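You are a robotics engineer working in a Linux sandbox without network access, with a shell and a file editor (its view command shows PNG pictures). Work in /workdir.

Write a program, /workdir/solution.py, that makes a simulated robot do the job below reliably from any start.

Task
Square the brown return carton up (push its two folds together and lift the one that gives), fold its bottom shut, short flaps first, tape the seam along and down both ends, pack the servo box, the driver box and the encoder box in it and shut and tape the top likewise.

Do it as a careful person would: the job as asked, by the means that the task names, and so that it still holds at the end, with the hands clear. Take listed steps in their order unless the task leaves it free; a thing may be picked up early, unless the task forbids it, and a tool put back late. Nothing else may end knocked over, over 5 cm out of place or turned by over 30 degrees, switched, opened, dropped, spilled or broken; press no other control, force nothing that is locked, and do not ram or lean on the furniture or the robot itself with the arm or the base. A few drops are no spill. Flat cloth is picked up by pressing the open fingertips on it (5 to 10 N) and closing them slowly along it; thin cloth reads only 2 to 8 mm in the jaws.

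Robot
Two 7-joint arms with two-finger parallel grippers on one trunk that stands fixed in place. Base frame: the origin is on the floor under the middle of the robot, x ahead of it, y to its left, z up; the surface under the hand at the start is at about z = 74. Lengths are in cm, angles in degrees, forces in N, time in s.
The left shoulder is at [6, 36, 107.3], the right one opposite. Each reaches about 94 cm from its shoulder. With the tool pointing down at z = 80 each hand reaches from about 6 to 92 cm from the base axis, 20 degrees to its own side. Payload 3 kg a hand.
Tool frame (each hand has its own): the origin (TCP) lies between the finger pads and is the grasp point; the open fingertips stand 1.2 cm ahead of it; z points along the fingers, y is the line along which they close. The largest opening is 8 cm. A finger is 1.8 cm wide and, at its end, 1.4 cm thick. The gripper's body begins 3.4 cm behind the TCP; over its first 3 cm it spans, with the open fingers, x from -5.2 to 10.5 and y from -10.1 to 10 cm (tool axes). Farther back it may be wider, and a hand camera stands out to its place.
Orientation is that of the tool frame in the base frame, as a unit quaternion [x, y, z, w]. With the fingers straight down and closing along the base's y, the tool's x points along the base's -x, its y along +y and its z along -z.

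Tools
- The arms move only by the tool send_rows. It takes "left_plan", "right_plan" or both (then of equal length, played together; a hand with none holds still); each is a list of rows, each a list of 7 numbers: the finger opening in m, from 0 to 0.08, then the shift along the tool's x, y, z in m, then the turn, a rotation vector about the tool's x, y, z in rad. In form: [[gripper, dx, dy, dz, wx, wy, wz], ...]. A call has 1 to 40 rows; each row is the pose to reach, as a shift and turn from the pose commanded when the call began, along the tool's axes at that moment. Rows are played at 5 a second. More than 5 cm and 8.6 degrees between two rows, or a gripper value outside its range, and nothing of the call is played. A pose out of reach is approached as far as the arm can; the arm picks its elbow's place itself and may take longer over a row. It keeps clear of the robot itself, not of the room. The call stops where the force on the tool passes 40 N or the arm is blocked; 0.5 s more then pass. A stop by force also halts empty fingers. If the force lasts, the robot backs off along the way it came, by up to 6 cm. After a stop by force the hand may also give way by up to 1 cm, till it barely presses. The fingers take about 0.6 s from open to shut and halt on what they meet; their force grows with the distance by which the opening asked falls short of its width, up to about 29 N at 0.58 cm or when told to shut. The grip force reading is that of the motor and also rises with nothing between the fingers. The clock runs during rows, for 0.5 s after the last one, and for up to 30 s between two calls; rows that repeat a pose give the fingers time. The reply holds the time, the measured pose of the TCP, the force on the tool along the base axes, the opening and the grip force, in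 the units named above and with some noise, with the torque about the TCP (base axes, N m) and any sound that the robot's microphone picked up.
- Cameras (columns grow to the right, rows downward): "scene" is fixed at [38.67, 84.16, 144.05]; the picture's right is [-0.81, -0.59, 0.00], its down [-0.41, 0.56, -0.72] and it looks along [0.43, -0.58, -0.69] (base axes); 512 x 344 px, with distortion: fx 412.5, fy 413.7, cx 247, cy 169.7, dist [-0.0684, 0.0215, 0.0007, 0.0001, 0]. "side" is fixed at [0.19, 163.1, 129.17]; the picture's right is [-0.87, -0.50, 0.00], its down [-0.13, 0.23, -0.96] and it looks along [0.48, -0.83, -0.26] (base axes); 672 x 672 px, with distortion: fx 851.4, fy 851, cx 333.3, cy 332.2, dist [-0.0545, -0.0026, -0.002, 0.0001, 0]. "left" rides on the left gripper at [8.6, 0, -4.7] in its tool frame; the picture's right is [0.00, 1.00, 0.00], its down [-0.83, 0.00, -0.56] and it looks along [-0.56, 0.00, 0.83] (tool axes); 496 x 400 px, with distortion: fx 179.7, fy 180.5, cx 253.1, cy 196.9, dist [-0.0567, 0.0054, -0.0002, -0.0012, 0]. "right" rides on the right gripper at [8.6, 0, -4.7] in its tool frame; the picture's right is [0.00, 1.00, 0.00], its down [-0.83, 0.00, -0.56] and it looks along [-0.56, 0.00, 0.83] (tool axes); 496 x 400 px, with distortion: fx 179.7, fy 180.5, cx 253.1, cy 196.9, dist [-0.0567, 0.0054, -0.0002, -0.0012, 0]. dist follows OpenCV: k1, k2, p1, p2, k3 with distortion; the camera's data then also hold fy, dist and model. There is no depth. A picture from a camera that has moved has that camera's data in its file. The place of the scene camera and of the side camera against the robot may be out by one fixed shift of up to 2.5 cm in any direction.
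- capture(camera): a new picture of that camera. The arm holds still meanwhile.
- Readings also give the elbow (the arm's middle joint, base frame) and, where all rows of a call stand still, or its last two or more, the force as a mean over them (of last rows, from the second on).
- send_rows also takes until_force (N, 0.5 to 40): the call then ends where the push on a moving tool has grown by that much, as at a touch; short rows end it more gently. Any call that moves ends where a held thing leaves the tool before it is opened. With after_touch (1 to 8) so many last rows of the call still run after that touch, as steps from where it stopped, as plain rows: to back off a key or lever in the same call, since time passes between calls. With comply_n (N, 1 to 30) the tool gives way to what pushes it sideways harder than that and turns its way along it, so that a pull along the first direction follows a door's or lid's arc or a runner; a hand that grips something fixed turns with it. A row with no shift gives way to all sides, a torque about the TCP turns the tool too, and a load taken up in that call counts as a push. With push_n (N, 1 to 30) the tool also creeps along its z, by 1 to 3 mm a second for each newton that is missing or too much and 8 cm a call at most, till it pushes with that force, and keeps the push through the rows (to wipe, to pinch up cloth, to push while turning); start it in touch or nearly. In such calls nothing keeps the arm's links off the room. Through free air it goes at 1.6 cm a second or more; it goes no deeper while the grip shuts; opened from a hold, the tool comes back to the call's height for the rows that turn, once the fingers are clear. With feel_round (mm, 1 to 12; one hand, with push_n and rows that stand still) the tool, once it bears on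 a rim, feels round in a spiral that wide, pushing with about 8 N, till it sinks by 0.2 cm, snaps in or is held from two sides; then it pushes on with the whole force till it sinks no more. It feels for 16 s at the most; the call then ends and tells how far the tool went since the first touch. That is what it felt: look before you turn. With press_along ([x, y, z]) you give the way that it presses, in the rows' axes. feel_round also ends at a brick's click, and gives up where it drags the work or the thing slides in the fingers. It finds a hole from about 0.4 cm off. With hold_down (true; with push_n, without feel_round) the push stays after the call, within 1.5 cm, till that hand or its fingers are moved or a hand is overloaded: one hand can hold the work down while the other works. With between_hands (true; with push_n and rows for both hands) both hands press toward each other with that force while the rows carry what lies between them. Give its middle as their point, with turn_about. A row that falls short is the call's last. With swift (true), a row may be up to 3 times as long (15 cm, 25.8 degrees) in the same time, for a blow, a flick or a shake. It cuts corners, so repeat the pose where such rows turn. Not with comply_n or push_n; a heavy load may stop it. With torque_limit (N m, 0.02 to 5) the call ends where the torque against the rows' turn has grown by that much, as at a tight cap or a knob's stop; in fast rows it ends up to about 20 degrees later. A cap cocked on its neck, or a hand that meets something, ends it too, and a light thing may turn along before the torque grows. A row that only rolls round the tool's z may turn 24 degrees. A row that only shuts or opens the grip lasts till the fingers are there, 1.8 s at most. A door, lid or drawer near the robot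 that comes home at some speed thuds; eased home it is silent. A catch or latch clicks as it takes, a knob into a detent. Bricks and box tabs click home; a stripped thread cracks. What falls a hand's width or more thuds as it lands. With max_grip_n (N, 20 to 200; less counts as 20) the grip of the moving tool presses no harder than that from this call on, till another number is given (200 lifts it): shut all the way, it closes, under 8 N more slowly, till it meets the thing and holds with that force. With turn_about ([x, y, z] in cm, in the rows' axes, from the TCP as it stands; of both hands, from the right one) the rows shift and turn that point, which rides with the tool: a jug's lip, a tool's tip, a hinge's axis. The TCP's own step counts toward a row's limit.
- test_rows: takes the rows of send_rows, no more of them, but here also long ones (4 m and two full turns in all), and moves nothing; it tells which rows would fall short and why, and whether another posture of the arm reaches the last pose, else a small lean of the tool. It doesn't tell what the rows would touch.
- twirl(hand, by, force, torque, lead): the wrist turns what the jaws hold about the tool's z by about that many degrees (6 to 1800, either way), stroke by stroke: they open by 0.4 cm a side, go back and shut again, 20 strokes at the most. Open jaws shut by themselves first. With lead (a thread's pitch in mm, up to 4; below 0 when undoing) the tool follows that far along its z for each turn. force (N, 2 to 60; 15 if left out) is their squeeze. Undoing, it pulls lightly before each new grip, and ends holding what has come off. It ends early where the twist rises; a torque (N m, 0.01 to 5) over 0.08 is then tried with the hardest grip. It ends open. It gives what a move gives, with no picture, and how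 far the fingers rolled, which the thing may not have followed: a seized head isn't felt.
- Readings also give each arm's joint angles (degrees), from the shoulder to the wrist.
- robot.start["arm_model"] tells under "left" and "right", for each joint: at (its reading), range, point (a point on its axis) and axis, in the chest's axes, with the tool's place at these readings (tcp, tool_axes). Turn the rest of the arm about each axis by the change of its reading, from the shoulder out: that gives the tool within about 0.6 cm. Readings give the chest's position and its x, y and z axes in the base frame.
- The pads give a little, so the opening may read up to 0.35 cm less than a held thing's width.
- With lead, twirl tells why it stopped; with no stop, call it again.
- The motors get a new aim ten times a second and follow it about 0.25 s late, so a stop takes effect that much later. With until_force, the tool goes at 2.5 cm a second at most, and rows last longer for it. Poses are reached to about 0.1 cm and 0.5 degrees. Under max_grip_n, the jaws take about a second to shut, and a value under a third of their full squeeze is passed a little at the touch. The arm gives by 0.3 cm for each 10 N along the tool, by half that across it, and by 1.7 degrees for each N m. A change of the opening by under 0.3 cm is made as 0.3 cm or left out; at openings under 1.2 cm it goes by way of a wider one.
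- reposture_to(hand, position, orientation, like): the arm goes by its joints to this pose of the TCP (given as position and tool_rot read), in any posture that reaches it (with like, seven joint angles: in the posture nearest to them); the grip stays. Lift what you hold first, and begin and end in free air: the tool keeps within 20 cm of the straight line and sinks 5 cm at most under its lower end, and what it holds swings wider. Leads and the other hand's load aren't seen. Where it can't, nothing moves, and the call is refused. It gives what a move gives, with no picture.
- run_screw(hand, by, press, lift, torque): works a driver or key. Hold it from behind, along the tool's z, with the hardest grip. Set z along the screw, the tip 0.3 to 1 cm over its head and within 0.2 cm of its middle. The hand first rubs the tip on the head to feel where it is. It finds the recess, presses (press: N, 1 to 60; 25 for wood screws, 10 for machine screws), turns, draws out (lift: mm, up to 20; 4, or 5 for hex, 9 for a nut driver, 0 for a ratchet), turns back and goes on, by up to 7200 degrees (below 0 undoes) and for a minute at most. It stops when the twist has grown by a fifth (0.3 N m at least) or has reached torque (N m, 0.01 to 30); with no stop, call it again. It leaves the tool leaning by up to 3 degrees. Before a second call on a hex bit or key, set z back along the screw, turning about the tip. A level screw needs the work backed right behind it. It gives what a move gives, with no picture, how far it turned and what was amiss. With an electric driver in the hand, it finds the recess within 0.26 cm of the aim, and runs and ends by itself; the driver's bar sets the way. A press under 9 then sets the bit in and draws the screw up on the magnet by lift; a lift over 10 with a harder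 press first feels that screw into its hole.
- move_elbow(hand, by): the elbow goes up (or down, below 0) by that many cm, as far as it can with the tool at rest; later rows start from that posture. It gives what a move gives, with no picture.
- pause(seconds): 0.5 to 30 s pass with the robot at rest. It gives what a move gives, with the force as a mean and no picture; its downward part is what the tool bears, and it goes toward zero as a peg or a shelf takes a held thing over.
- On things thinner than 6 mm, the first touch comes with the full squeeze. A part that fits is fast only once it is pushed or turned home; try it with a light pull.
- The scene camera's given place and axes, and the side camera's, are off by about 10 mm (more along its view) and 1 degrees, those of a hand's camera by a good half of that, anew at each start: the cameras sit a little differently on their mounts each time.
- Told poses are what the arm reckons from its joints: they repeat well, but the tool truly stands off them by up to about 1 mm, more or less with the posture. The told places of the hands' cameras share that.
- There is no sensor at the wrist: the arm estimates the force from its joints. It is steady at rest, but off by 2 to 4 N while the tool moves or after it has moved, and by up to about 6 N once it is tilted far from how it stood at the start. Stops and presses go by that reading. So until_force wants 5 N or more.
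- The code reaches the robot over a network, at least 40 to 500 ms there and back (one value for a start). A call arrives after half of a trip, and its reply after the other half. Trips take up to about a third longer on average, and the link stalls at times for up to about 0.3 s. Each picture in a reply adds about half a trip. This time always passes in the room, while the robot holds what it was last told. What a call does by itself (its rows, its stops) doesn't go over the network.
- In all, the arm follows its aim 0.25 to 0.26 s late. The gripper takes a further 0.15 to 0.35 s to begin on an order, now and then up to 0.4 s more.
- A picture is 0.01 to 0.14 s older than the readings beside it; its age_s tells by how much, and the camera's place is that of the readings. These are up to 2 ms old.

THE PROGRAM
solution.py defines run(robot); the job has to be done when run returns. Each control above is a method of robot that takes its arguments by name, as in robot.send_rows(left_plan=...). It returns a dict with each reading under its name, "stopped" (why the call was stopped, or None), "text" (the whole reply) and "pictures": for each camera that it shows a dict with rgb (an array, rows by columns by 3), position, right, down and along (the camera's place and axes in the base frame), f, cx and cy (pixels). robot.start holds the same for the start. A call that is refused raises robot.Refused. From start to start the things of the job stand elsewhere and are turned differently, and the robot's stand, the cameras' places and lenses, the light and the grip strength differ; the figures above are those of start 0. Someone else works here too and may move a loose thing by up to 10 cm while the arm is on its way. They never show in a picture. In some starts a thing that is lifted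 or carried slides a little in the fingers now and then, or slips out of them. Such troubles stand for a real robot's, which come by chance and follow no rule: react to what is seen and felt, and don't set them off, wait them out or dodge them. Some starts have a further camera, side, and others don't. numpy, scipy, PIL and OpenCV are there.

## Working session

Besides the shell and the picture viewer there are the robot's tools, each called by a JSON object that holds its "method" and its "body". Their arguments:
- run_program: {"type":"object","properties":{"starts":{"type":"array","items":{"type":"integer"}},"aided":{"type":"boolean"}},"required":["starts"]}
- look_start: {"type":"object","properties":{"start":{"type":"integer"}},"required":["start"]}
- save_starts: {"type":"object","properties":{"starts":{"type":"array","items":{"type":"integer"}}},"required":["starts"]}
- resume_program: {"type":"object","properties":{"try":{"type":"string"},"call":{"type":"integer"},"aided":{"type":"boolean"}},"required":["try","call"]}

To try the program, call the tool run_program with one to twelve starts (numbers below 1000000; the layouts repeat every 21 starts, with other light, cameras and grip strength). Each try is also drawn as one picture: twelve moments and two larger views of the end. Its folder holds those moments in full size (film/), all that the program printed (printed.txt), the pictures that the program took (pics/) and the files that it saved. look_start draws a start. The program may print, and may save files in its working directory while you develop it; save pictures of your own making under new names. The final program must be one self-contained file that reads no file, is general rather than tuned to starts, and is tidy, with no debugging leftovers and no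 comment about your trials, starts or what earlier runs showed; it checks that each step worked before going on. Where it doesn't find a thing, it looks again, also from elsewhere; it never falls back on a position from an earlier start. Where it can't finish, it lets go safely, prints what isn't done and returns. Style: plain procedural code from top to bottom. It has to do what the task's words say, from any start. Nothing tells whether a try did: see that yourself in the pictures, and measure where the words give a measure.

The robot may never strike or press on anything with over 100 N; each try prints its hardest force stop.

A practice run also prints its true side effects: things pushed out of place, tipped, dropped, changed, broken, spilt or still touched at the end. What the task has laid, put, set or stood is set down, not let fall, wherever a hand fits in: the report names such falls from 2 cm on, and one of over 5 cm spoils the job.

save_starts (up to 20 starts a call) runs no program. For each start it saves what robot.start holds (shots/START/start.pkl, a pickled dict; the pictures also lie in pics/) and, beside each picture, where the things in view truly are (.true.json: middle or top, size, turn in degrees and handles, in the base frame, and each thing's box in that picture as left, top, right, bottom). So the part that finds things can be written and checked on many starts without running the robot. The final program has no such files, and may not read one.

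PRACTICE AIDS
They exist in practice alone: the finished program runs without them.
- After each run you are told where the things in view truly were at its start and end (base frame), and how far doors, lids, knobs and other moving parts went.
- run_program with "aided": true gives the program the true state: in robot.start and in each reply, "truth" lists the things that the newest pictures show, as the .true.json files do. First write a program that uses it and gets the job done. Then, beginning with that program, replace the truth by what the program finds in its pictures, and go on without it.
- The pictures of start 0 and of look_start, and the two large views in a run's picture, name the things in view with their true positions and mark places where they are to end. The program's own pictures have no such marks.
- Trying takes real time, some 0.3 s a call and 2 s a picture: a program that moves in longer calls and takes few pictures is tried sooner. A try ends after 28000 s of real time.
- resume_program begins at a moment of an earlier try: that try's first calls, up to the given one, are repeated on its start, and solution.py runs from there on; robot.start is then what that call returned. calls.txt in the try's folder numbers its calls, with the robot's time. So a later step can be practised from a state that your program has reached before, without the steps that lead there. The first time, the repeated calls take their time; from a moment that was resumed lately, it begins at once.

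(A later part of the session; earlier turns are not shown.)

```bash
cd /workdir && cat dev/aid.py; cat dev/go; cat dev/gx; cat dev/sm; cat dev/lg; cat dev/vis.py; cat dev/ed.py
```

```text
# ================= dev harness =================
import sys, pickle, os
np.set_printoptions(precision=2, suppress=True, linewidth=170)
DEV = SimpleNamespace(n=0, truth={}, quiet=False, log=open('log.txt', 'w', buffering=1), k=0, seen={})
def log(*a): print(*a, file=DEV.log)
def T(name):
    return DEV.truth.get(name) or DEV.truth.get('brown return carton ' + name)
def cstate():
    out = []
    for t in now.readings.get('truth') or []:
        n = t['name']
        if n == 'brown return carton': out.insert(0, 'C%s_y%.0f_t%s' % (','.join('%.1f' % v for v in t['centre']), t['yaw'], t.get('tilt')))
        elif n.startswith('brown') and 'now' in t and abs(t['now']) > 1.5 and 'back wall' not in n and 'right wall' not in n:
            out.append('%s=%.0f' % (''.join(w[0] for w in n.split()[3:5]), t['now']))
    moved = []
    for t in now.readings.get('truth') or []:
        n = t['name']
        if n == 'red tape gun' and now.readings['right_opening'] < 2.4 and t.get('handles'):
            p, R = measured('right'); c = R.T @ (np.array(t['centre']) - p); hd = R.T @ (np.array(t['handles'][0]) - p)
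            u = unit(c - hd - [0, 1.8, 0]); moved.append('sw%.1f,%.1f' % (math.degrees(math.atan2(u[2], -u[0])), c @ u - 4.3))
        elif not n.startswith('brown'):
            v = (tuple(t['centre']), t['yaw'], t.get('tilt'))
            if DEV.seen.setdefault(n, v) != v: moved.append('[%s_%s_y%.0f_t%s]' % (n[:5], ','.join('%.1f' % x for x in v[0]), v[1], v[2])); DEV.seen[n] = v
    return ' '.join(out[:1] + sorted(out[1:]) + moved)
_take = take
def take(reply):
    h0 = len(now.heard); _take(reply); DEV.n += 1
    for t in reply.get('truth') or []: DEV.truth[t['name']] = t
    f = sys._getframe(1); names = []
    while f and f.f_code.co_name != 'run':
        if f.f_code.co_name not in ('follow', 'move', 'move_both', 'travel', 'travel_both', 'take', 'photo', '_photo', 'set_jaws'): names.append('%s:%d' % (f.f_code.co_name, f.f_lineno))
        f = f.f_back
    r = now.readings
    if 'left_position' in reply and not DEV.quiet:
        f1 = lambda v: ','.join('%.1f' % x for x in v)
        fm = lambda v: ','.join('%.0f' % x for x in v)
        arms = ''
        for h in HANDS:
            v = np.r_[r[h + '_position'], np.array(r[h + '_force']) / 20, r[h + '_opening']]
            if np.abs(v - DEV.seen.get(h, 0)).max() > 0.15 or ''.join(names).startswith('raise_elbow'): arms += '%s%s F%s%s ' % (h[0].upper(), f1(r[h + '_position']), fm(r[h + '_force']), (' o%.2f' % v[6] if v[6] < 7.8 else '') + (' q%s' % fm(r[h + '_joint angles'][:3]) if abs(r[h + '_joint angles'][2]) > 20 else '')); DEV.seen[h] = v
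        cs = cstate().split(' '); new = [w for w in cs if w not in DEV.seen.get('cs', [])]; DEV.seen['cs'] = cs
        log('%d %s %s| %s %s %s' % (DEV.n, names[0] if names else '', arms, ' '.join(new), ' '.join(now.heard[h0:]), reply['stopped'] or ''))
        extra = [l for l in reply['text'].splitlines() if l.strip() and not l.startswith(('left_', 'right_', 'time', 'chest', 'heard', 'left joints', 'right joints', 'taken', 'stops so far')) and l != reply['stopped']]
        if extra and not reply['stopped']: log('   >>', ' / '.join(extra)[:260])
        for h in HANDS:
            q = r[h + '_joint angles']
            if abs(q[4]) > 160 or q[5] < -29 or q[6] > 115 or q[6] < -205 or q[3] < 32 or abs(q[1]) > 95 or abs(q[0]) > 160 or abs(q[2]) > 160: log('   limit?', h, q)
    return reply
_photo, _find, _fit_carton = photo, find, fit_carton
def photo(hand):
    r = take(now.robot.capture(camera=hand)); pic = r['pictures'][hand]; f = sys._getframe(1); tag = 'x'
    while f:
        n = f.f_code.co_name
        if n == 'survey': tag = 'survey'; break
        if n == 'find' and 'name' in f.f_locals: tag = f.f_locals['name'].split()[0]; break
        if n == 'carton_views': tag = f.f_locals['carton'].state.split()[0]; break
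        if n == 'pick_up': tag = 'pre'; break
        if n == 'bare_places': tag = 'seam'; break
        if n == 'look_inside': tag = 'inside'; break
        f = f.f_back
    DEV.k += 1
    pickle.dump(dict(pic=pic, tag=tag, cam=hand, truth=dict(DEV.truth), fresh=[t['name'] for t in r.get('truth') or []], pose={h: measured(h) for h in HANDS}, call=DEV.n, edge=now.edge, mount=dict(now.mount)), open('look_%03d_%s_%s.pkl' % (DEV.k, tag, hand), 'wb'))
    return picture(hand, pic)
def find(name):
    x = _find(name); t = T({GUN: 'red tape gun', FLAT: 'brown return carton'}.get(name, name)); err = ''
    if t: err = 'err %s %.1f' % ((x.centre - t['centre'] - 7 * (name == FLAT) * heading(t['yaw']))[:2], wrapped(x.yaw - t['yaw'], 180 if name in BOXES else 360))
    log('   found', name, x.centre[:2], '%.0f s%.2f' % (x.yaw, x.score), err)
    return x
def true_carton(state):
    t = T('brown return carton'); yaw = 90 + wrapped(t['yaw'] - 90, 180)
    if yaw < 30: yaw += 180
    c = np.array(t['centre']); ac = np.cross(heading(yaw), Z)
    if state == 'bottom': c = c + 7.18 * ac
    if state == 'top': c = c - 7.18 * ac
    if T('left wall'): c = c - heading(t['yaw']) * 7 * sin(T('left wall')['now'] - 90)
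    return thing_at(c, yaw)
_best_fit = best_fit
def best_fit(views, *a, **k):
    r = _best_fit(views, *a, **k); f = sys._getframe(1)
    if f.f_code.co_name == 'still_there': log('   pre', f.f_locals['name'], 's%.2f' % r[0])
    if f.f_code.co_name == 'look_inside':
        t = T(f.f_locals['other']); log('   found inside', f.f_locals['other'], r[1].round(1), 's%.2f' % r[0], t and 'err %s %.1f' % (r[1][:2] - t['centre'][:2], wrapped(r[1][2] - t['yaw'], 180)))
    return r
def fit_carton(views, expected, reach):
    state, folds = expected.state, expected.folds
    x = _fit_carton(views, expected, reach); err = ''
    pickle.dump(dict(state=state, expected=(expected.centre, expected.yaw), folds=folds, reach=reach, looks=(DEV.k - 1, DEV.k)), open('fit_%03d.pkl' % DEV.k, 'wb'))
    if T('brown return carton'):
        t = true_carton(state); err = 'err %s %.1f' % ((x.centre - t.centre)[:2], x.yaw - t.yaw)
        if state in RIM: err += ' true %s' % [round((T('%s %s flap' % (n, state)) or {'now': 999})['now']) for n in ('left', 'right', *(('back', 'front') if state == 'bottom' else ('front', 'back')))]
    log('   carton', state, x.centre[:2], '%.0f sh%.0f s%.2f' % (x.yaw, x.shear, x.score), x.folds.round().astype(int), err)
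    return x
_colours_at = colours_at
def colours_at(view, points):
    r = _colours_at(view, points); f = sys._getframe(1)
    if f.f_code.co_name == '<genexpr>' and f.f_back.f_code.co_name == 'bare_places':
        DEV.cs = getattr(DEV, 'cs', []) + [r[:, 1:].mean(axis=0)]
        if len(DEV.cs) == 2 * len(TAPE_PLACES):
            log('   tape', ' '.join('%.0f' % (100 * np.nan_to_num(abs(a - b).sum())) for a, b in zip(DEV.cs[::2], DEV.cs[1::2]))); DEV.cs = []
    return r
_begin = begin
def begin(robot):
    _begin(robot)
    for h in HANDS:
        o = robot.start[h + '_opening']; now.opening[h] = 8.0 if o > 7.8 else o
    for t in robot.start.get('truth') or []: DEV.truth[t['name']] = t
_set_jaws = set_jaws
def set_jaws(hand, opening, max_grip=200):
    r = _set_jaws(hand, opening, max_grip)
    if opening == 0: log('   grip', hand, now.readings[hand + '_grasp_force'])
    return r
def mark(i, s):
    log('####', i, s, 't=%.0f' % now.readings['time'])
    keep = {k: getattr(now, k) for k in ('held', 'mount', 'seen', 'edge', 'site', 'gun_home', 'taped', 'packed', 'bare')}
    keep['carton'] = now.carton and SimpleNamespace(**{**vars(now.carton), 'views': None, 'before': None})
    pickle.dump((DEV.n, keep), open('state_%02d.pkl' % i, 'wb'))
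def tst(hand, *poses):
    place, axes = now.pose[hand]
    rows = [[0.08, *map(float, axes.T @ (p[0] - place) / 100), *map(float, Rotation.from_matrix(axes.T @ p[1]).as_rotvec())] for p in poses]
    return now.robot.test_rows(**{hand + '_plan': rows})['text'].replace('\n', ' / ')[:170]
#!/usr/bin/env python3
"""go FROM TO [run] [tries]: builds the stage driver; with a run, its state before step FROM"""
import sys, glob, base64, pickle, ast
a = sys.argv[1:]; st = ''
if len(a) > 2 and a[2] != '-':
    raw = open(glob.glob('/workdir/runs/%s*/state_%02d.pkl' % (a[2], int(a[0])))[0], 'rb').read(); st = base64.b64encode(raw).decode(); print('resume at call', pickle.loads(raw)[0])
s = ''.join(open(f).read() for f in sorted(glob.glob('/workdir/src/*.py')) + ['/workdir/dev/aid.py', '/workdir/dev/drv.py'])
s += 'FROM, TO, TRIES, STATE = %s, %s, %s, %r\n' % (a[0], a[1], a[3] if len(a) > 3 else 1, st)
ast.parse(s); open('/workdir/solution.py', 'w').write(s)
#!/bin/sh
# gx STEP RUN file.py : resume state before STEP of RUN and run experiment(robot) from file
/workdir/dev/go $1 $1 $2 >/tmp/gx.txt; cat /tmp/gx.txt
cat $3 >> /workdir/solution.py
cat >> /workdir/solution.py <<'EOT'
def steps(): return [('experiment', experiment)] * 20
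EOT
#!/usr/bin/env python3
"""sm RUNPREFIX: short summary of the logs"""
import sys, glob, re
for d in sorted(glob.glob('/workdir/runs/%s*' % sys.argv[1])):
    try: L = open(d + '/log.txt').read().splitlines()
    except OSError: continue
    last = [l for l in L if l.startswith('####')]; out = []
    step = 0; low = {}
    for i, l in enumerate(L):
        if l.startswith('####'): step = int(l.split()[1])
        if l.startswith('TROUBLE'): out.append('  T@%d call %s: %s' % (step, [x for x in L[:i] if x[:1].isdigit()][-1].split()[0], l[8:110]))
        if l.startswith('Traceback'): out.append('  CRASH ' + ' | '.join(L[i:][-5:])[:300])
        m = re.match(r'\s+(found inside|found|carton|pre) ([a-z]+).* s(-?\d\.\d+)', l)
        if m:
            k = ('in' if 'inside' in l else 'p' if 'pre ' in l else '') + m.group(2)[:3]; low[k] = min(low.get(k, 1), float(m.group(3)))
            e = re.search(r'err \[\s*(\S+)\s+(\S+?)\s*\] (\S+)', l)
            if e and (max(abs(float(e.group(1))), abs(float(e.group(2)))) > 0.6 or abs(float(e.group(3))) > 3.5): out.append('  E@%d' % step + l[:130])
        if re.match(r'\s+tape ', l):
            v = list(map(int, l.split()[1:])); low['wall'] = min(low.get('wall', 1), min(v[:2] + v[-2:]) / 100); low['seam'] = min(low.get('seam', 1), min(v[2:-2]) / 100)
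        if re.search(r'thud|crack|crunch|tear', l): out.append('  S@%d ' % step + l[:20] + ' ' + l[-60:])
    print(d.split('/')[-1], last[-1].split()[1] + ' ' + last[-1].split()[-1] if last else '-', ' '.join('%s%.0f' % (k, 100 * v) for k, v in low.items() if v < dict(wall=.2, seam=.4, bot=.53, top=.53, ope=.53, hal=.53).get(k, .68)), 'slide %s' % max([abs(float(x)) for x in re.findall(r'sw[-\d.]+,(\S+)', ' '.join(L))] or [0]), 'slides', sum('slide_carton' in l for l in L), 'grip', max([float(l.split()[-1]) for l in L if l.startswith('   grip')] or [0]))
    for o in out[:10]: print(o)
#!/bin/sh
# lg [n] : tail of the newest log
d=$(ls -d /workdir/runs/* | tail -1); [ -n "$2" ] && d=$(ls -d /workdir/runs/$2*)
sed -e 's/<<lambda>:[0-9]*//' -e 's/stopped in row \([0-9]*\) (\([a-z]*\) hand): the force on the tool changed.*/touch@\1/' -e 's/:[0-9]*<[a-z_]*:/:/' $d/log.txt | cut -c1-${W:-190} | tail -${1:-20}
import types, glob, pickle, time, sys, numpy as np, cv2, os
from scipy.spatial.transform import Rotation as Rot
S = types.ModuleType('S'); sys.modules['S']=S
exec(compile(''.join(open(f).read() for f in sorted(glob.glob('/workdir/src/*.py'))),'/workdir/view/all.py','exec'), S.__dict__)
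open('/workdir/view/all.py','w').write(''.join(open(f).read() for f in sorted(glob.glob('/workdir/src/*.py'))))
np.set_printoptions(precision=2, suppress=True, linewidth=170)
vars(S.now).update(readings={}, heard=[], held={}, seen={}, edge=None, site=None, carton=None, broken_off=False, taped=set(), bare={}, packed={}, gun_home=None, fallen=set(), pose={}, opening={}, mount=dict(left=np.zeros(6), right=np.zeros(6)))
def load(f):
    d = pickle.load(open(f, 'rb')); h = d['cam']; p, R = d['pose'][h]
    S.now.readings[h + '_position'] = p; S.now.readings[h + '_tool_rot'] = Rot.from_matrix(R).as_quat()
    v = S.picture(h, d['pic']); v.truth = d['truth']; v.tag = d['tag']; v.file = f; v.pic = d['pic']; v.fresh = d['fresh']; return v
def looks(run, pat='*'): return [load(f) for f in sorted(glob.glob('%s/look_*_%s.pkl' % (run, pat)))]
def calib(run):
    c = '/workdir/dev/mounts.pkl'; M = pickle.load(open(c, 'rb')) if os.path.exists(c) else {}
    k = run.split('start')[-1]
    if k not in M:
        for h in S.HANDS: S.calibrate(looks(run, 'survey_' + h)[:6])
        M[k] = dict(S.now.mount); pickle.dump(M, open(c, 'wb'))
    S.now.mount.update(M[k])
def draw(view, pts, sc=2, col=(0,255,255), im=None):
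    if im is None: im = cv2.resize(np.clip(255*(np.maximum(view.rgb,0)/255)**0.75,0,255).astype(np.uint8), None, fx=sc, fy=sc, interpolation=cv2.INTER_CUBIC)
    for z in S.pixels(view, pts).ravel(): cv2.circle(im, (int(((z.real+.5)*sc-.5)*8), int(((z.imag+.5)*sc-.5)*8)), 6, col, -1, cv2.LINE_AA, 3)
    return im
def montage(f, ims, cols):
    ims = list(ims)
    while len(ims) % cols: ims.append(ims[0] * 0)
    cv2.imwrite(f, np.vstack([np.hstack(ims[i:i + cols]) for i in range(0, len(ims), cols)])[..., ::-1])
class F:
    def __init__(s, name): s.p = '/workdir/' + name; s.s = open(s.p).read()
    def rep(s, a, b):
        assert s.s.count(a) == 1, (s.s.count(a), a); s.s = s.s.replace(a, b); return s
    def span(s, a, b, new):
        i = s.s.index(a); j = s.s.index(b, i + 1) if b else len(s.s); s.s = s.s[:i] + new + s.s[j:]; return s
    def save(s): open(s.p, 'w').write(s.s)
```

```bash
cd /workdir; cat dev/drv.py; ls runs | tail -30 | tr '\n' ' '
```

```text
def run(robot):
    begin(robot)
    if STATE:
        import base64; DEV.n, keep = pickle.loads(base64.b64decode(STATE)); vars(now).update(keep)
    job = steps()
    def logged(i):
        def step():
            try: job[i][1]()
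            except (Trouble, robot.Refused) as e:
                log('TROUBLE', i, DEV.n, e); DEV.tries = getattr(DEV, 'tries', 0) + 1
                if DEV.tries >= TRIES: raise RuntimeError(str(e))
                raise Trouble('%d %s' % (DEV.n, str(e)[:70]))
        return step
    try:
        for i in range(FROM, min(TO + 1, len(job))):
            DEV.tries = 0
            if not attempt(str(i), logged(i)): break
            mark(i + 1, job[i][0])
        else: print('DONE')
    except Exception as e:
        import traceback; log(traceback.format_exc()); print('END', i, repr(e)[:150])
073_start1 073_start17 073_start18 073_start19 073_start20 074_start107 074_start108 074_start109 074_start110 074_start111 074_start112 074_start113 074_start114 075_start110 076_start110 077_start110 078_start113 079_start115 079_start116 079_start117 079_start118 079_start119 079_start120 079_start121 079_start122 079_start123 079_start124 079_start125 079_start126 080_start119 
```

```bash
cd /workdir && cat src/b_look.py src/b_model.py
```

```text
# ------------------------------------------------------------------ pictures

CAMERA = np.array([8.6, 0.0, -4.7])    # in the tool's frame
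CAMERA_SLANT = 34.2
# Eye and target of the left and of the right camera. The views differ in heading and slant.
SURVEY = [
    (((50, 46, 111), (72, 46, 74)), ((50, -14, 111), (72, -10, 74))),
    (((56, 70, 108), (76, 48, 74)), ((56, 8, 108), (76, -10, 74))),
    (((74, 72, 106), (76, 48, 74)), ((59, -14, 109), (65, -12, 74))),
    (((66, 38, 112), (72, 35, 74)), ((70, -26, 105), (75, 0, 74))),
    (((54, 24, 108), (74, 48, 74)), ((56, -30, 106), (76, -4, 74))),
    (((50, 38, 102), (88, 30, 78)), ((50, -6, 102), (88, 12, 78))),
]


def looking(eye, target):
    """The pose in which a hand's camera at eye shows the target a little above the picture's middle."""
    sight = np.subtract(target, eye, dtype=float)
    back = -unit(at_height(sight, 0.0))
    axes = leaning(back, math.degrees(math.acos(-unit(sight)[2])) + 8 - CAMERA_SLANT, back)
    return eye - axes @ CAMERA, axes


def picture(hand, shot):
    """A hand camera's picture without distortion, with its colours and edges worked out."""
    lens = np.array([[shot['f'], 0, shot['cx']], [0, shot['fy'], shot['cy']], [0, 0, 1]])
    rows, columns = shot['rgb'].shape[:2]
    maps = cv2.initUndistortRectifyMap(lens, np.array(shot['dist'], float), None, lens, (columns, rows), cv2.CV_32F)
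    rgb = cv2.remap(np.asarray(shot['rgb'], np.float32), *maps, cv2.INTER_CUBIC, borderMode=cv2.BORDER_REPLICATE)
    y, x = np.mgrid[:rows, :columns]
    x, y = abs(x - shot['cx']) / shot['f'], (y - shot['cy']) / shot['fy']
    clear = (y < np.where(x < 0.25, 0.62, 0.22)).astype(np.float32)    # the fingers and the hand hide the rest
    clear[[0, -1]] = clear[:, [0, -1]] = 0
    light = cv2.GaussianBlur(np.maximum(rgb, 0), (0, 0), 0.7) + 10
    channels = np.float32([[1 / 3, 1, 0], [1 / 3, -1, 1], [1 / 3, 0, -1]])    # grey, red - green, green - blue
    slope = (cv2.Sobel(light, -1, 1, 0) + 1j * cv2.Sobel(light, -1, 0, 1)) / (8 * cv2.GaussianBlur(light, (0, 0), 3))
    slope = slope @ (channels * np.float32([1, 2.5, 2.5]))
    view = SimpleNamespace(hand=hand, lens=lens, rgb=rgb, clear=clear, colour=np.log(light) @ channels,
                           told_eye=np.array(shot['position'], float),
                           told_axes=np.column_stack([shot['right'], shot['down'], shot['along']]))
    # Edges as complex numbers of twice their normal's angle: their strength, and that levelled off at 1.
    view.edges = (slope ** 2).sum(axis=2) * clear
    view.lines = view.edges / ((abs(slope) ** 2).sum(axis=2) + 0.025 ** 2)
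    mount_camera(view, now.mount[hand])
    return view


def mount_camera(view, mount):
    """Corrects the camera's told place by a shift and a turn, both in its own axes."""
    view.eye = view.told_eye + view.told_axes @ mount[:3]
    view.axes = view.told_axes @ Rotation.from_rotvec(np.radians(mount[3:])).as_matrix()


def photo(hand):
    return picture(hand, take(now.robot.capture(camera=hand))['pictures'][hand])


def pixels(view, points):
    """Where points show in a picture, as complex numbers: column and row."""
    seen = (points - view.eye) @ (view.lens @ view.axes.T).T
    return (seen[..., 0] + 1j * seen[..., 1]) / np.maximum(seen[..., 2], 1.0)


def values_at(image, spots):
    rows, columns = image.shape[:2]
    return image[np.clip(spots.imag + 0.5, 0, rows - 1).astype(int), np.clip(spots.real + 0.5, 0, columns - 1).astype(int)]


def calibrate(views):
    """Finds how one camera truly sits on its hand, from marks that pairs of its views share."""
    sift = cv2.SIFT_create(nfeatures=1500, contrastThreshold=0.012, enable_precise_upscale=True)
    marks = []
    for view in views:
        grey = cv2.normalize(np.sqrt(np.maximum(view.rgb.mean(axis=2), 0)), None, 0, 255, cv2.NORM_MINMAX, cv2.CV_8U)
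        spots, looks = sift.detectAndCompute(grey, view.clear.astype(np.uint8))
        rays = np.array([(*spot.pt, 1.0) for spot in spots]) @ np.linalg.inv(view.lens).T
        marks.append((rays / np.linalg.norm(rays, axis=1)[:, None], looks))
    pairs = []
    for i, j in itertools.combinations(range(len(views)), 2):
        matches = [(best.queryIdx, best.trainIdx) for best, second in cv2.BFMatcher().knnMatch(marks[i][1], marks[j][1], 2)
                   if best.distance < 0.8 * second.distance]
        first, second = np.array(matches, int).reshape(-1, 2).T
        pairs.append((views[i], marks[i][0][first], views[j], marks[j][0][second]))

    def misses(mount):
        """How far the two rays to each mark pass each other, in pixels."""
        for view in views:
            mount_camera(view, mount)
        errors = []
        for one, rays, other, other_rays in pairs:
            base, a, b = unit(other.eye - one.eye), rays @ one.axes.T, other_rays @ other.axes.T
            errors.append(np.cross(a, b) @ base * one.lens[0, 0] / np.sqrt(2.0001 - (a @ base) ** 2 - (b @ base) ** 2))
        return np.concatenate(errors)

    mount = np.zeros(6)
    for scale in (3.0, 1.0, 0.3):
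        mount = least_squares(lambda mount: np.r_[misses(mount), 0.3 * mount], mount, loss='cauchy', f_scale=scale).x
    if np.sum(abs(misses(mount)) < 0.6) < 60 or abs(mount).max() > 3:
        raise Trouble('the camera on the %s hand could not be calibrated' % views[0].hand)
    now.mount[views[0].hand] = mount


# ------------------------------------------------------------------ fitting shapes to pictures
# A shape is a function that gives blocks in a thing's own frame, each a corner and three edges.
# A fit is a vector: x, y and yaw of that frame, then the arguments of the shape.

def block(x, y, z):
    """An upright block between those pairs of limits."""
    return np.vstack([[x[0], y[0], z[0]], np.diag([x[1] - x[0], y[1] - y[0], z[1] - z[0]])])


def placed(shape, fit):
    blocks = np.array(shape(*fit[3:]), float) @ turned(Z, fit[2]).T
    blocks[:, 0, :2] += fit[:2]
    return blocks


def outline(view, blocks, spacing):
    """Marks along the edges that the view shows: their blocks, their places in them and their edges' axes."""
    inverse = np.linalg.inv(blocks[:, 1:])
    eyes = np.einsum('bi,bij->bj', view.eye - blocks[:, 0], inverse)
    sizes = np.linalg.norm(blocks[:, 1:], axis=2)
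    marks = []
    for number, axis, first, second in itertools.product(range(len(blocks)), range(3), (0, 1), (0, 1)):
        others = [(axis + 1) % 3, (axis + 2) % 3]
        facing = sum((eyes[number, other] - side) * (side - 0.5) > 0 for other, side in zip(others, (first, second)))
        if sizes[number, axis] > 0.8 and (facing == 1 or facing == 2 and sizes[number].min() > 1):
            count = math.ceil(sizes[number, axis] / spacing)
            marks += [(number, axis, *np.roll([(k + 0.5) / count, first, second], axis)) for k in range(count)]
    marks = np.array(marks)
    points = on_blocks(blocks, marks)[0]
    starts = np.einsum('mbi,bij->mbj', points[:, None] - blocks[:, 0], inverse)
    inset = np.minimum(0.05 / sizes, 0.49)
    crossings = (np.array([inset, 1 - inset])[:, None] - starts) / (eyes - starts + 1e-9)
    hidden = np.maximum(crossings.min(axis=0).max(axis=2), 0) < np.minimum(crossings.max(axis=0).min(axis=2), 1)
    return marks[~hidden.any(axis=1) & (values_at(view.clear, pixels(view, points)) > 0)]


def on_blocks(blocks, marks):
    """The places of the marks and the directions of their edges."""
    numbers, axes = marks[:, :2].astype(int).T
    edges = blocks[numbers, 1 + axes]
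    return (blocks[numbers, 0] + np.einsum('mi,mij->mj', marks[:, 2:], blocks[numbers, 1:]),
            edges / np.linalg.norm(edges, axis=1)[:, None])


def normals_at(view, points, directions):
    """The normals of edges in the picture, and the pixels to a cm along them."""
    ahead = (pixels(view, points + 0.1 * directions) - pixels(view, points)) * 10
    return 1j * ahead / (abs(ahead) + 1e-9), abs(ahead)


def support(views, shape, fit, split=0):
    """How well the pictures' edges agree with the shape's, from about 0 for chance to 1.

    With split, the blocks before that number and the others are judged apart, and the worse part counts.
    """
    blocks, agreement, length = placed(shape, fit), np.zeros(2), np.zeros(2)
    for view in views:
        marks = outline(view, blocks, 0.7)
        points, directions = on_blocks(blocks, marks)
        normals, scale = normals_at(view, points, directions)
        parts = np.array([marks[:, 0] >= split, marks[:, 0] < split]) * scale
        agreement += parts @ (values_at(view.lines, pixels(view, points)) / normals ** 2).real
        length += parts.sum(axis=1)
    return min((agreement / np.maximum(length, 150))[:2 if split else 1])


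def settle(views, shape, fit, spread):
    """Pulls a fit onto the nearest edges in the pictures; spread tells how far each of its numbers may stray."""
    start = fit = np.array(fit, float)
    for reach in (5.0, 3.5, 2.5, 2.0):
        blocks, aims = placed(shape, fit), []
        offsets = np.arange(-reach, reach + 0.1, 0.5)
        for view in views:
            marks = outline(view, blocks, 0.6)
            points, directions = on_blocks(blocks, marks)
            normals, scale = normals_at(view, points, directions)
            across = pixels(view, points)[:, None] + normals[:, None] * offsets
            edges = map_coordinates(view.edges, [across.imag, across.real], order=1)
            profile = np.sqrt(np.maximum((edges / normals[:, None] ** 2).real, 0))
            before, peak, after = profile[:, :-2], profile[:, 1:-1], profile[:, 2:]
            merit = (peak > before) * (peak >= after) * peak / (peak + 0.05) * np.exp(-(offsets[1:-1] / reach) ** 2)
            best = np.arange(len(marks)), merit.argmax(axis=1)
            nudge = 0.25 * (after - before)[best] / np.maximum((2 * peak - before - after)[best], 1e-9)
            aims.append((view, marks, across[:, 1:-1][best] + np.clip(nudge, -0.3, 0.3) * normals, normals,
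                         merit[best] ** 2 * scale / 5))

        def errors(fit):
            blocks = placed(shape, fit)
            misses = [((pixels(view, on_blocks(blocks, marks)[0]) - spots) / normals).real / (0.25 * reach)
                      for view, marks, spots, normals, _ in aims]
            return np.concatenate([np.sqrt(aim[4] * np.log1p(miss ** 2)) * np.sign(miss)
                                   for aim, miss in zip(aims, misses)] + [(fit - start) / spread])

        fit = least_squares(errors, fit, x_scale=spread, max_nfev=12).x
    return fit


def search(views, shape, guess, reach, turns, keep=4):
    """The likeliest fits within reach of the guess in x and y, turned by one of those angles from it."""
    xs, ys = (np.arange(-extent, extent + 0.1, 0.6) for extent in np.broadcast_to(reach, 2))
    shifts = np.stack(np.meshgrid(xs, ys, [0.0], indexing='ij'), axis=-1).astype(np.float32)
    scores = np.zeros((len(turns), len(xs), len(ys)))
    for view in views:
        lines = cv2.GaussianBlur(view.lines.real, (0, 0), 1.5) + 1j * cv2.GaussianBlur(view.lines.imag, (0, 0), 1.5)
        for score, turn in zip(scores, turns):
            blocks = placed(shape, np.r_[guess[:2], guess[2] + turn, guess[3:]])
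            points, directions = on_blocks(blocks, outline(view, blocks, 2.0))
            normals, scale = normals_at(view, points, directions)
            score += (values_at(lines, pixels(view, shifts + points)) @ (scale / normals ** 2)).real
    peaks = np.argwhere(scores == maximum_filter(scores, 5))
    peaks = peaks[np.argsort(-scores[tuple(peaks.T)])[:keep]]
    return [np.r_[guess[0] + xs[i], guess[1] + ys[j], guess[2] + turns[k], guess[3:]] for k, i, j in peaks]


def best_fit(views, shape, guesses, spread, split=0):
    fits = [settle(views, shape, guess, spread) for guess in guesses]
    return max(((support(views, shape, fit, split), fit) for fit in fits), key=lambda pair: pair[0])
```

```bash
cd /workdir && ls runs/079_start119 | grep -v look_ | grep -v fit_ | tr '\n' ' '; dev/sm 079; dev/sm 074; cat runs/079_start119/printed.txt | head
```

```text
calls.txt film film.png log.txt pics printed.txt solution.py state_01.pkl state_02.pkl state_03.pkl state_04.pkl state_05.pkl state_06.pkl state_07.pkl state_08.pkl state_09.pkl state_10.pkl state_11.pkl state_12.pkl 079_start115 17 t=1129  slide 0.2 slides 4 grip 34.1
079_start116 17 t=1090 bot49 slide 0.3 slides 5 grip 38.5
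079_start117 17 t=1089 bot33 slide 0.4 slides 5 grip 33.5
  E@8   carton bottom [62.53 20.48] 109 sh-3 s0.33 [] err [-2.09 -0.34] -11.5 true [94, 93, 90, 90]
079_start118 17 t=1116 ptap63 bot51 top52 slide 0.1 slides 4 grip 42.6
  T@11 call 229: 11 229 the left hand fell short of its place
079_start119 12 t=641 bot52 pser3 slide 0.3 slides 2 grip 21.8
  T@11 call 245: 11 245 the left hand fell short of its place
  T@12 call 256: 12 257 the servo box has been moved
  T@12 call 268: 12 269 there is no room for the servo box
  T@12 call 275: 12 276 there is no room for the servo box
  T@12 call 282: 12 283 there is no room for the servo box
  CRASH   File "solution.py", line 1676, in step |     if DEV.tries >= TRIES: raise RuntimeError(str(e)) |                            ^^^^^^^^^^^^^^^^^^^^^^^^^^ | RuntimeError: there is no room for the servo box | 
  CRASH   File "solution.py", line 1676, in step |     if DEV.tries >= TRIES: raise RuntimeError(str(e)) |                            ^^^^^^^^^^^^^^^^^^^^^^^^^^ | RuntimeError: there is no room for the servo box | 
079_start120 17 t=1155 bot30 seam28 slide 0.3 slides 6 grip 43.4
  E@8   carton bottom [63.72 20.24] 109 sh-1 s0.30 [] err [-0.65 -0.38] -10.3 true [94, 93, 90, 90]
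079_start121 17 t=1186  slide 0.3 slides 5 grip 29.2
079_start122 17 t=1128 ptap65 top27 slide 0.2 slides 4 grip 33.4
  E@15   carton top [58.64 18.52] 89 sh-1 s0.27 [-1 79 39 20] err [-10.27   3.9 ] 0.7 true [68, 74, -49, -14]
  T@15 call 345: 15 347 the long flaps did not stay in
079_start123 17 t=1151  slide 0.3 slides 6 grip 37.2
079_start124 16 t=944 bot50 top25 slide 0.9 slides 5 grip 24.6
  T@16 call 347: 16 347 stopped in row 8 (right hand): the held thing left the tool; the commanded pose is now the meas
  E@16   carton top [58.47 17.22] 90 sh4 s0.28 [ 85  87  36 -12] err [-7.51 18.85] -82.0 true [88, 88, 46, 46]
  T@16 call 378: 16 378 the left hand fell short of its place
  E@16   carton top [58.48 17.2 ] 90 sh5 s0.25 [76 87 33  8] err [-7.51 18.84] -81.9 true [88, 88, 46, 46]
  T@16 call 393: 16 393 the left hand fell short of its place
  E@16   carton top [58.5   9.25] 90 sh2 s0.25 [ 86  87  43 -12] err [-7.48 10.89] -81.8 true [88, 88, 46, 46]
  T@16 call 407: 16 407 the left hand fell short of its place
  CRASH   File "solution.py", line 1676, in step |     if DEV.tries >= TRIES: raise RuntimeError(str(e)) |                            ^^^^^^^^^^^^^^^^^^^^^^^^^^ | RuntimeError: the left hand fell short of its place | 
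  CRASH   File "solution.py", line 1676, in step |     if DEV.tries >= TRIES: raise RuntimeError(str(e)) |                            ^^^^^^^^^^^^^^^^^^^^^^^^^^ | RuntimeError: the left hand fell short of its place | 
079_start125 17 t=1136 ptap67 slide 0.3 slides 4 grip 30.0
079_start126 17 t=1160 pdri2 enc67 penc53 tap66 ptap65 bot52 slide 0.8 slides 4 grip 41.3
  T@2 call 26: 2 27 the driver box has been moved
  E@5   carton open [67.74 15.48] 89 sh-17 s0.56 [] err [-0.14  1.11] 0.3
  T@11 call 276: 11 276 the left hand fell short of its place
  E@13   found driver box [66.37 57.46] -179 s0.79 err [-0.63 -0.24] 0.7
074_start107 17 t=1266 penc26 top18 slide 1.7 slides 4 grip 43.1
  T@14 call 311: 14 312 the encoder box has been moved
  S@16 366 tape_seam:1441 R ng left the tool; the commanded pose is now the measured one
  T@16 call 366: 16 366 stopped in row 10 (right hand): the held thing left the tool; the commanded pose is now the mea
  E@16   carton top [58.65 16.65] 91 sh2 s0.23 [90 86 47  2] err [-6.86 19.06] -75.5 true [87, 87, 45, 43]
  E@16   carton top [64.69  0.9 ] 148 sh-3 s0.18 [89 74 40 49] err [-0.83  3.31] -18.1 true [87, 87, 45, 43]
074_start108 17 t=1211 bot51 inser44 slide 0.5 slides 5 grip 28.6
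  T@12 call 255: 12 255 stopped in row 13 (left hand): the held thing left the tool; the commanded pose is now the meas
  S@12 278 pack:890 L66.3,3 ng left the tool; the commanded pose is now the measured one
  T@12 call 278: 12 278 stopped in row 18 (left hand): the held thing left the tool; the commanded pose is now the meas
  E@12   found inside servo box [67.2 11.8 79.4] s0.47 err [ -0.32 -24.8 ] 75.4
  T@12 call 328: 12 328 the servo box did not go into the carton
  E@12   found inside servo box [66.  10.3 78.2] s0.44 err [ -1.4  -26.27] 74.2
074_start109 17 t=1031 penc63 tap61 bot49 top50 slide 0.4 slides 4 grip 22.2
  T@7 call 115: 7 117 the short flaps did not stay in
  E@14   found inside driver box [ 63.7   9.8 178.1] s0.88 err [-0.01  0.99] 1.1
074_start110 11 t=568 top40 slide 0.5 slides 3 grip 29.4
  E@5   found flat carton [63.84 18.57] -90 s0.85 err [-3.53 -7.7 ] -7.6
  T@11 call 257: 11 259 the top flaps did not stay open
  T@11 call 266: 11 266 stopped in row 20 (left hand): the force on the tool passed its limit at 47 N (the readings are
  E@11   carton top [72.63 12.14] 79 sh4 s0.40 [-71 -69 -54 -25] err [-2.11  0.46] 6.5 true [-71, -71, -10, -51]
  E@11   carton top [72.58 12.14] 79 sh3 s0.41 [-72 -69  47 -25] err [-2.16  0.46] 5.9 true [-71, -71, -10, -51]
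  E@11   carton top [72.63 12.14] 79 sh4 s0.40 [-71 -69 -54 -25] err [-2.11  0.46] 6.5 true [-71, -71, -10, -51]
  T@11 call 277: 11 277 the left hand fell short of its place
  T@11 call 284: 11 284 the left hand fell short of its place
  CRASH   File "solution.py", line 1654, in step |     if DEV.tries >= TRIES: raise RuntimeError(str(e)) |                            ^^^^^^^^^^^^^^^^^^^^^^^^^^ | RuntimeError: the left hand fell short of its place | 
  CRASH   File "solution.py", line 1654, in step |     if DEV.tries >= TRIES: raise RuntimeError(str(e)) |                            ^^^^^^^^^^^^^^^^^^^^^^^^^^ | RuntimeError: the left hand fell short of its place | 
074_start111 13 t=640 enc66 penc60 pdri51 slide 0.2 slides 2 grip 32.2
  T@13 call 293: 13 293 the driver box is out of reach
  T@13 call 321: 13 321 the driver box is out of reach
  T@13 call 348: 13 348 the driver box is out of reach
  T@13 call 375: 13 375 the driver box is out of reach
  CRASH   File "solution.py", line 1654, in step |     if DEV.tries >= TRIES: raise RuntimeError(str(e)) |                            ^^^^^^^^^^^^^^^^^^^^^^^^^^ | RuntimeError: the driver box is out of reach | 
  CRASH   File "solution.py", line 1654, in step |     if DEV.tries >= TRIES: raise RuntimeError(str(e)) |                            ^^^^^^^^^^^^^^^^^^^^^^^^^^ | RuntimeError: the driver box is out of reach | 
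074_start112 17 t=1196 ptap43 hal52 enc64 penc54 slide 0.8 slides 4 grip 36.2
  E@4   found tape gun [71.49 -3.64] -1 s0.75 err [-0.71 -0.04] -0.1
  T@4 call 43: 4 44 the tape gun has been moved
  E@4   found tape gun [71.51 -3.71] 0 s0.76 err [-0.69 -0.11] 1.1
  E@4   found tape gun [81.09 -7.71] -1 s0.72 err [-0.71 -0.11] -0.7
  E@5   carton open [63.43 15.37] 89 sh-21 s0.53 [] err [0.15 1.09] -0.3
  E@8   found tape gun [81.13 -7.67] -1 s0.71 err [-0.67 -0.07] -0.7
  E@8   found tape gun [81.42 -7.94] -0 s0.74 err [-0.68 -0.24] -0.2
  E@16   found tape gun [81.39 -7.82] 0 s0.73 err [-0.71 -0.12] -1.0
  E@16   found tape gun [70.96 -3.82] -0 s0.74 err [-0.74 -0.12] -0.1
074_start113 13 t=649 seam32 slide 0.2 slides 2 grip 21.9
  T@13 call 259: 13 260 the driver box is out of reach
  T@13 call 266: 13 267 the driver box is out of reach
  T@13 call 273: 13 274 the driver box is out of reach
  T@13 call 280: 13 281 the driver box is out of reach
  CRASH   File "solution.py", line 1654, in step |     if DEV.tries >= TRIES: raise RuntimeError(str(e)) |                            ^^^^^^^^^^^^^^^^^^^^^^^^^^ | RuntimeError: the driver box is out of reach | 
  CRASH   File "solution.py", line 1654, in step |     if DEV.tries >= TRIES: raise RuntimeError(str(e)) |                            ^^^^^^^^^^^^^^^^^^^^^^^^^^ | RuntimeError: the driver box is out of reach | 
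074_start114 17 t=1113 ptap38 bot15 hal51 slide 0.5 slides 5 grip 43.7
  E@5   found flat carton [63.83 18.72] -85 s0.76 err [ -7.22 -16.09] 2.7
  E@5   found flat carton [63.5  18.27] -89 s0.76 err [ -7.55 -16.54] -1.3
  T@8 call 142: 8 143 the tape gun has been moved
  E@8   carton bottom [58.48 17.04] 95 sh2 s0.18 [89 88 47 -7] err [-7.45 18.31] -79.3 true [92, 96, 47, 46]
  E@8   carton bottom [68.46  2.6 ] 123 sh-1 s0.15 [90 88 48 33] err [2.52 3.86] -51.2 true [92, 96, 47, 46]
  E@8   carton bottom [63.09 20.43] 111 sh-1 s0.33 [] err [-1.25 -0.62] -11.1 true [92, 96, 90, 90]
While 11: 245 the left hand fell short of its place
While 12: 257 the servo box has been moved
While 12: 269 there is no room for the servo box
While 12: 276 there is no room for the servo box
END 12 RuntimeError('there is no room for the servo box')
```

```bash
cd /workdir && grep -h "found inside" runs/079_start11[5-8]/log.txt | cut -c1-100; grep -h "   carton top" runs/079_start115/log.txt | cut -c1-120 | head -8
```

```text
   found inside servo box [ 64.5  20.3 180.3] s0.91 err [0.07 0.05] 0.3
   found inside servo box [ 64.5  20.2 180.3] s0.91 err [0.07 0.03] 0.3
   found inside driver box [ 64.    8.4 179.2] s0.92 err [-0.05  0.04] 0.2
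   found inside servo box [ 64.6  20.5 180.2] s0.83 err [ 0.16 -0.14] 0.2
   found inside driver box [ 64.    8.7 179.1] s0.87 err [0.01 0.04] 0.1
   found inside encoder box [64.2 14.  -1. ] s0.94 err [0.16 0.16] -0.0
   found inside servo box [ 63.6  20.5 359.1] s0.92 err [-0.09 -0.04] -0.9
   found inside servo box [63.6 20.4 -0. ] s0.91 err [-0.1  -0.15] -0.0
   found inside driver box [ 63.1   7.6 180.3] s0.90 err [-0.07 -0.05] 0.3
   found inside servo box [63.6 20.2 -0.1] s0.90 err [-0.07 -0.26] -0.1
   found inside driver box [ 63.1   7.5 180.3] s0.90 err [-0.06 -0.2 ] 0.3
   found inside encoder box [63.1 13.   0. ] s0.95 err [-0.08 -0.2 ] 0.0
   found inside servo box [ 64.   21.  178.3] s0.89 err [0.04 0.08] 0.3
   found inside servo box [ 64.   20.9 178.5] s0.89 err [0.05 0.05] -0.5
   found inside driver box [63.5  8.5 -3.1] s0.86 err [0.07 0.29] -0.1
   found inside servo box [ 63.8  20.6 177.8] s0.78 err [-0.17 -0.36] -0.2
   found inside driver box [ 63.3   8.4 355.9] s0.88 err [-0.08  0.16] -1.1
   found inside encoder box [ 63.4  13.9 177.6] s0.92 err [-0.2  -0.08] -0.4
   found inside servo box [ 68.7  22.2 356.6] s0.85 err [0.01 0.06] -0.4
   found inside servo box [68.7 22.2 -3.2] s0.87 err [0.   0.07] -0.2
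   found inside driver box [ 68.2   9.6 357.3] s0.88 err [-0.09  0.12] 0.3
   found inside servo box [ 68.8  22.4 356.5] s0.85 err [0.11 0.28] -0.5
   found inside driver box [68.4  9.7 -3. ] s0.85 err [0.13 0.25] -0.0
   found inside encoder box [ 68.1  15.1 175.7] s0.93 err [0.01 0.1 ] -0.3
   carton top [63.08 14.69] 90 sh-1 s0.55 [-4  2  6 -2] err [ 0.36 -0.25] 0.0 true [0, 0, 3, 0]
   carton top [62.98 14.63] 89 sh-1 s0.63 [-72 -73   6  -1] err [0.26 0.07] 0.0 true [-72, -73, 3, 0]
   carton top [63.76 14.47] 89 sh1 s0.76 [-71 -71 -48 -54] err [ 0.24 -0.02] 1.0 true [-72, -73, -50, -54]
   carton top [63.78 14.42] 89 sh-1 s0.73 [-72 -73 -46 -57] err [ 0.26 -0.07] 1.0 true [-72, -73, -50, -54]
   carton top [63.8  14.41] 89 sh-1 s0.73 [-72 -73 -47 -54] err [ 0.28 -0.08] 1.1 true [-72, -73, -50, -54]
   carton top [63.77 14.82] 89 sh-1 s0.74 [-72 -68 -47 -54] err [ 0.25 -0.07] 0.9 true [-72, -73, -50, -54]
   carton top [63.68 15.  ] 89 sh0 s0.71 [ 69  72 -46 -54] err [0.17 0.11] 0.9 true [69, 71, -50, -54]
   carton top [64.19 14.85] 89 sh-1 s0.65 [100  83  36  36] err [0.27 0.08] 0.3 true [87, 87, 35, 42]
```

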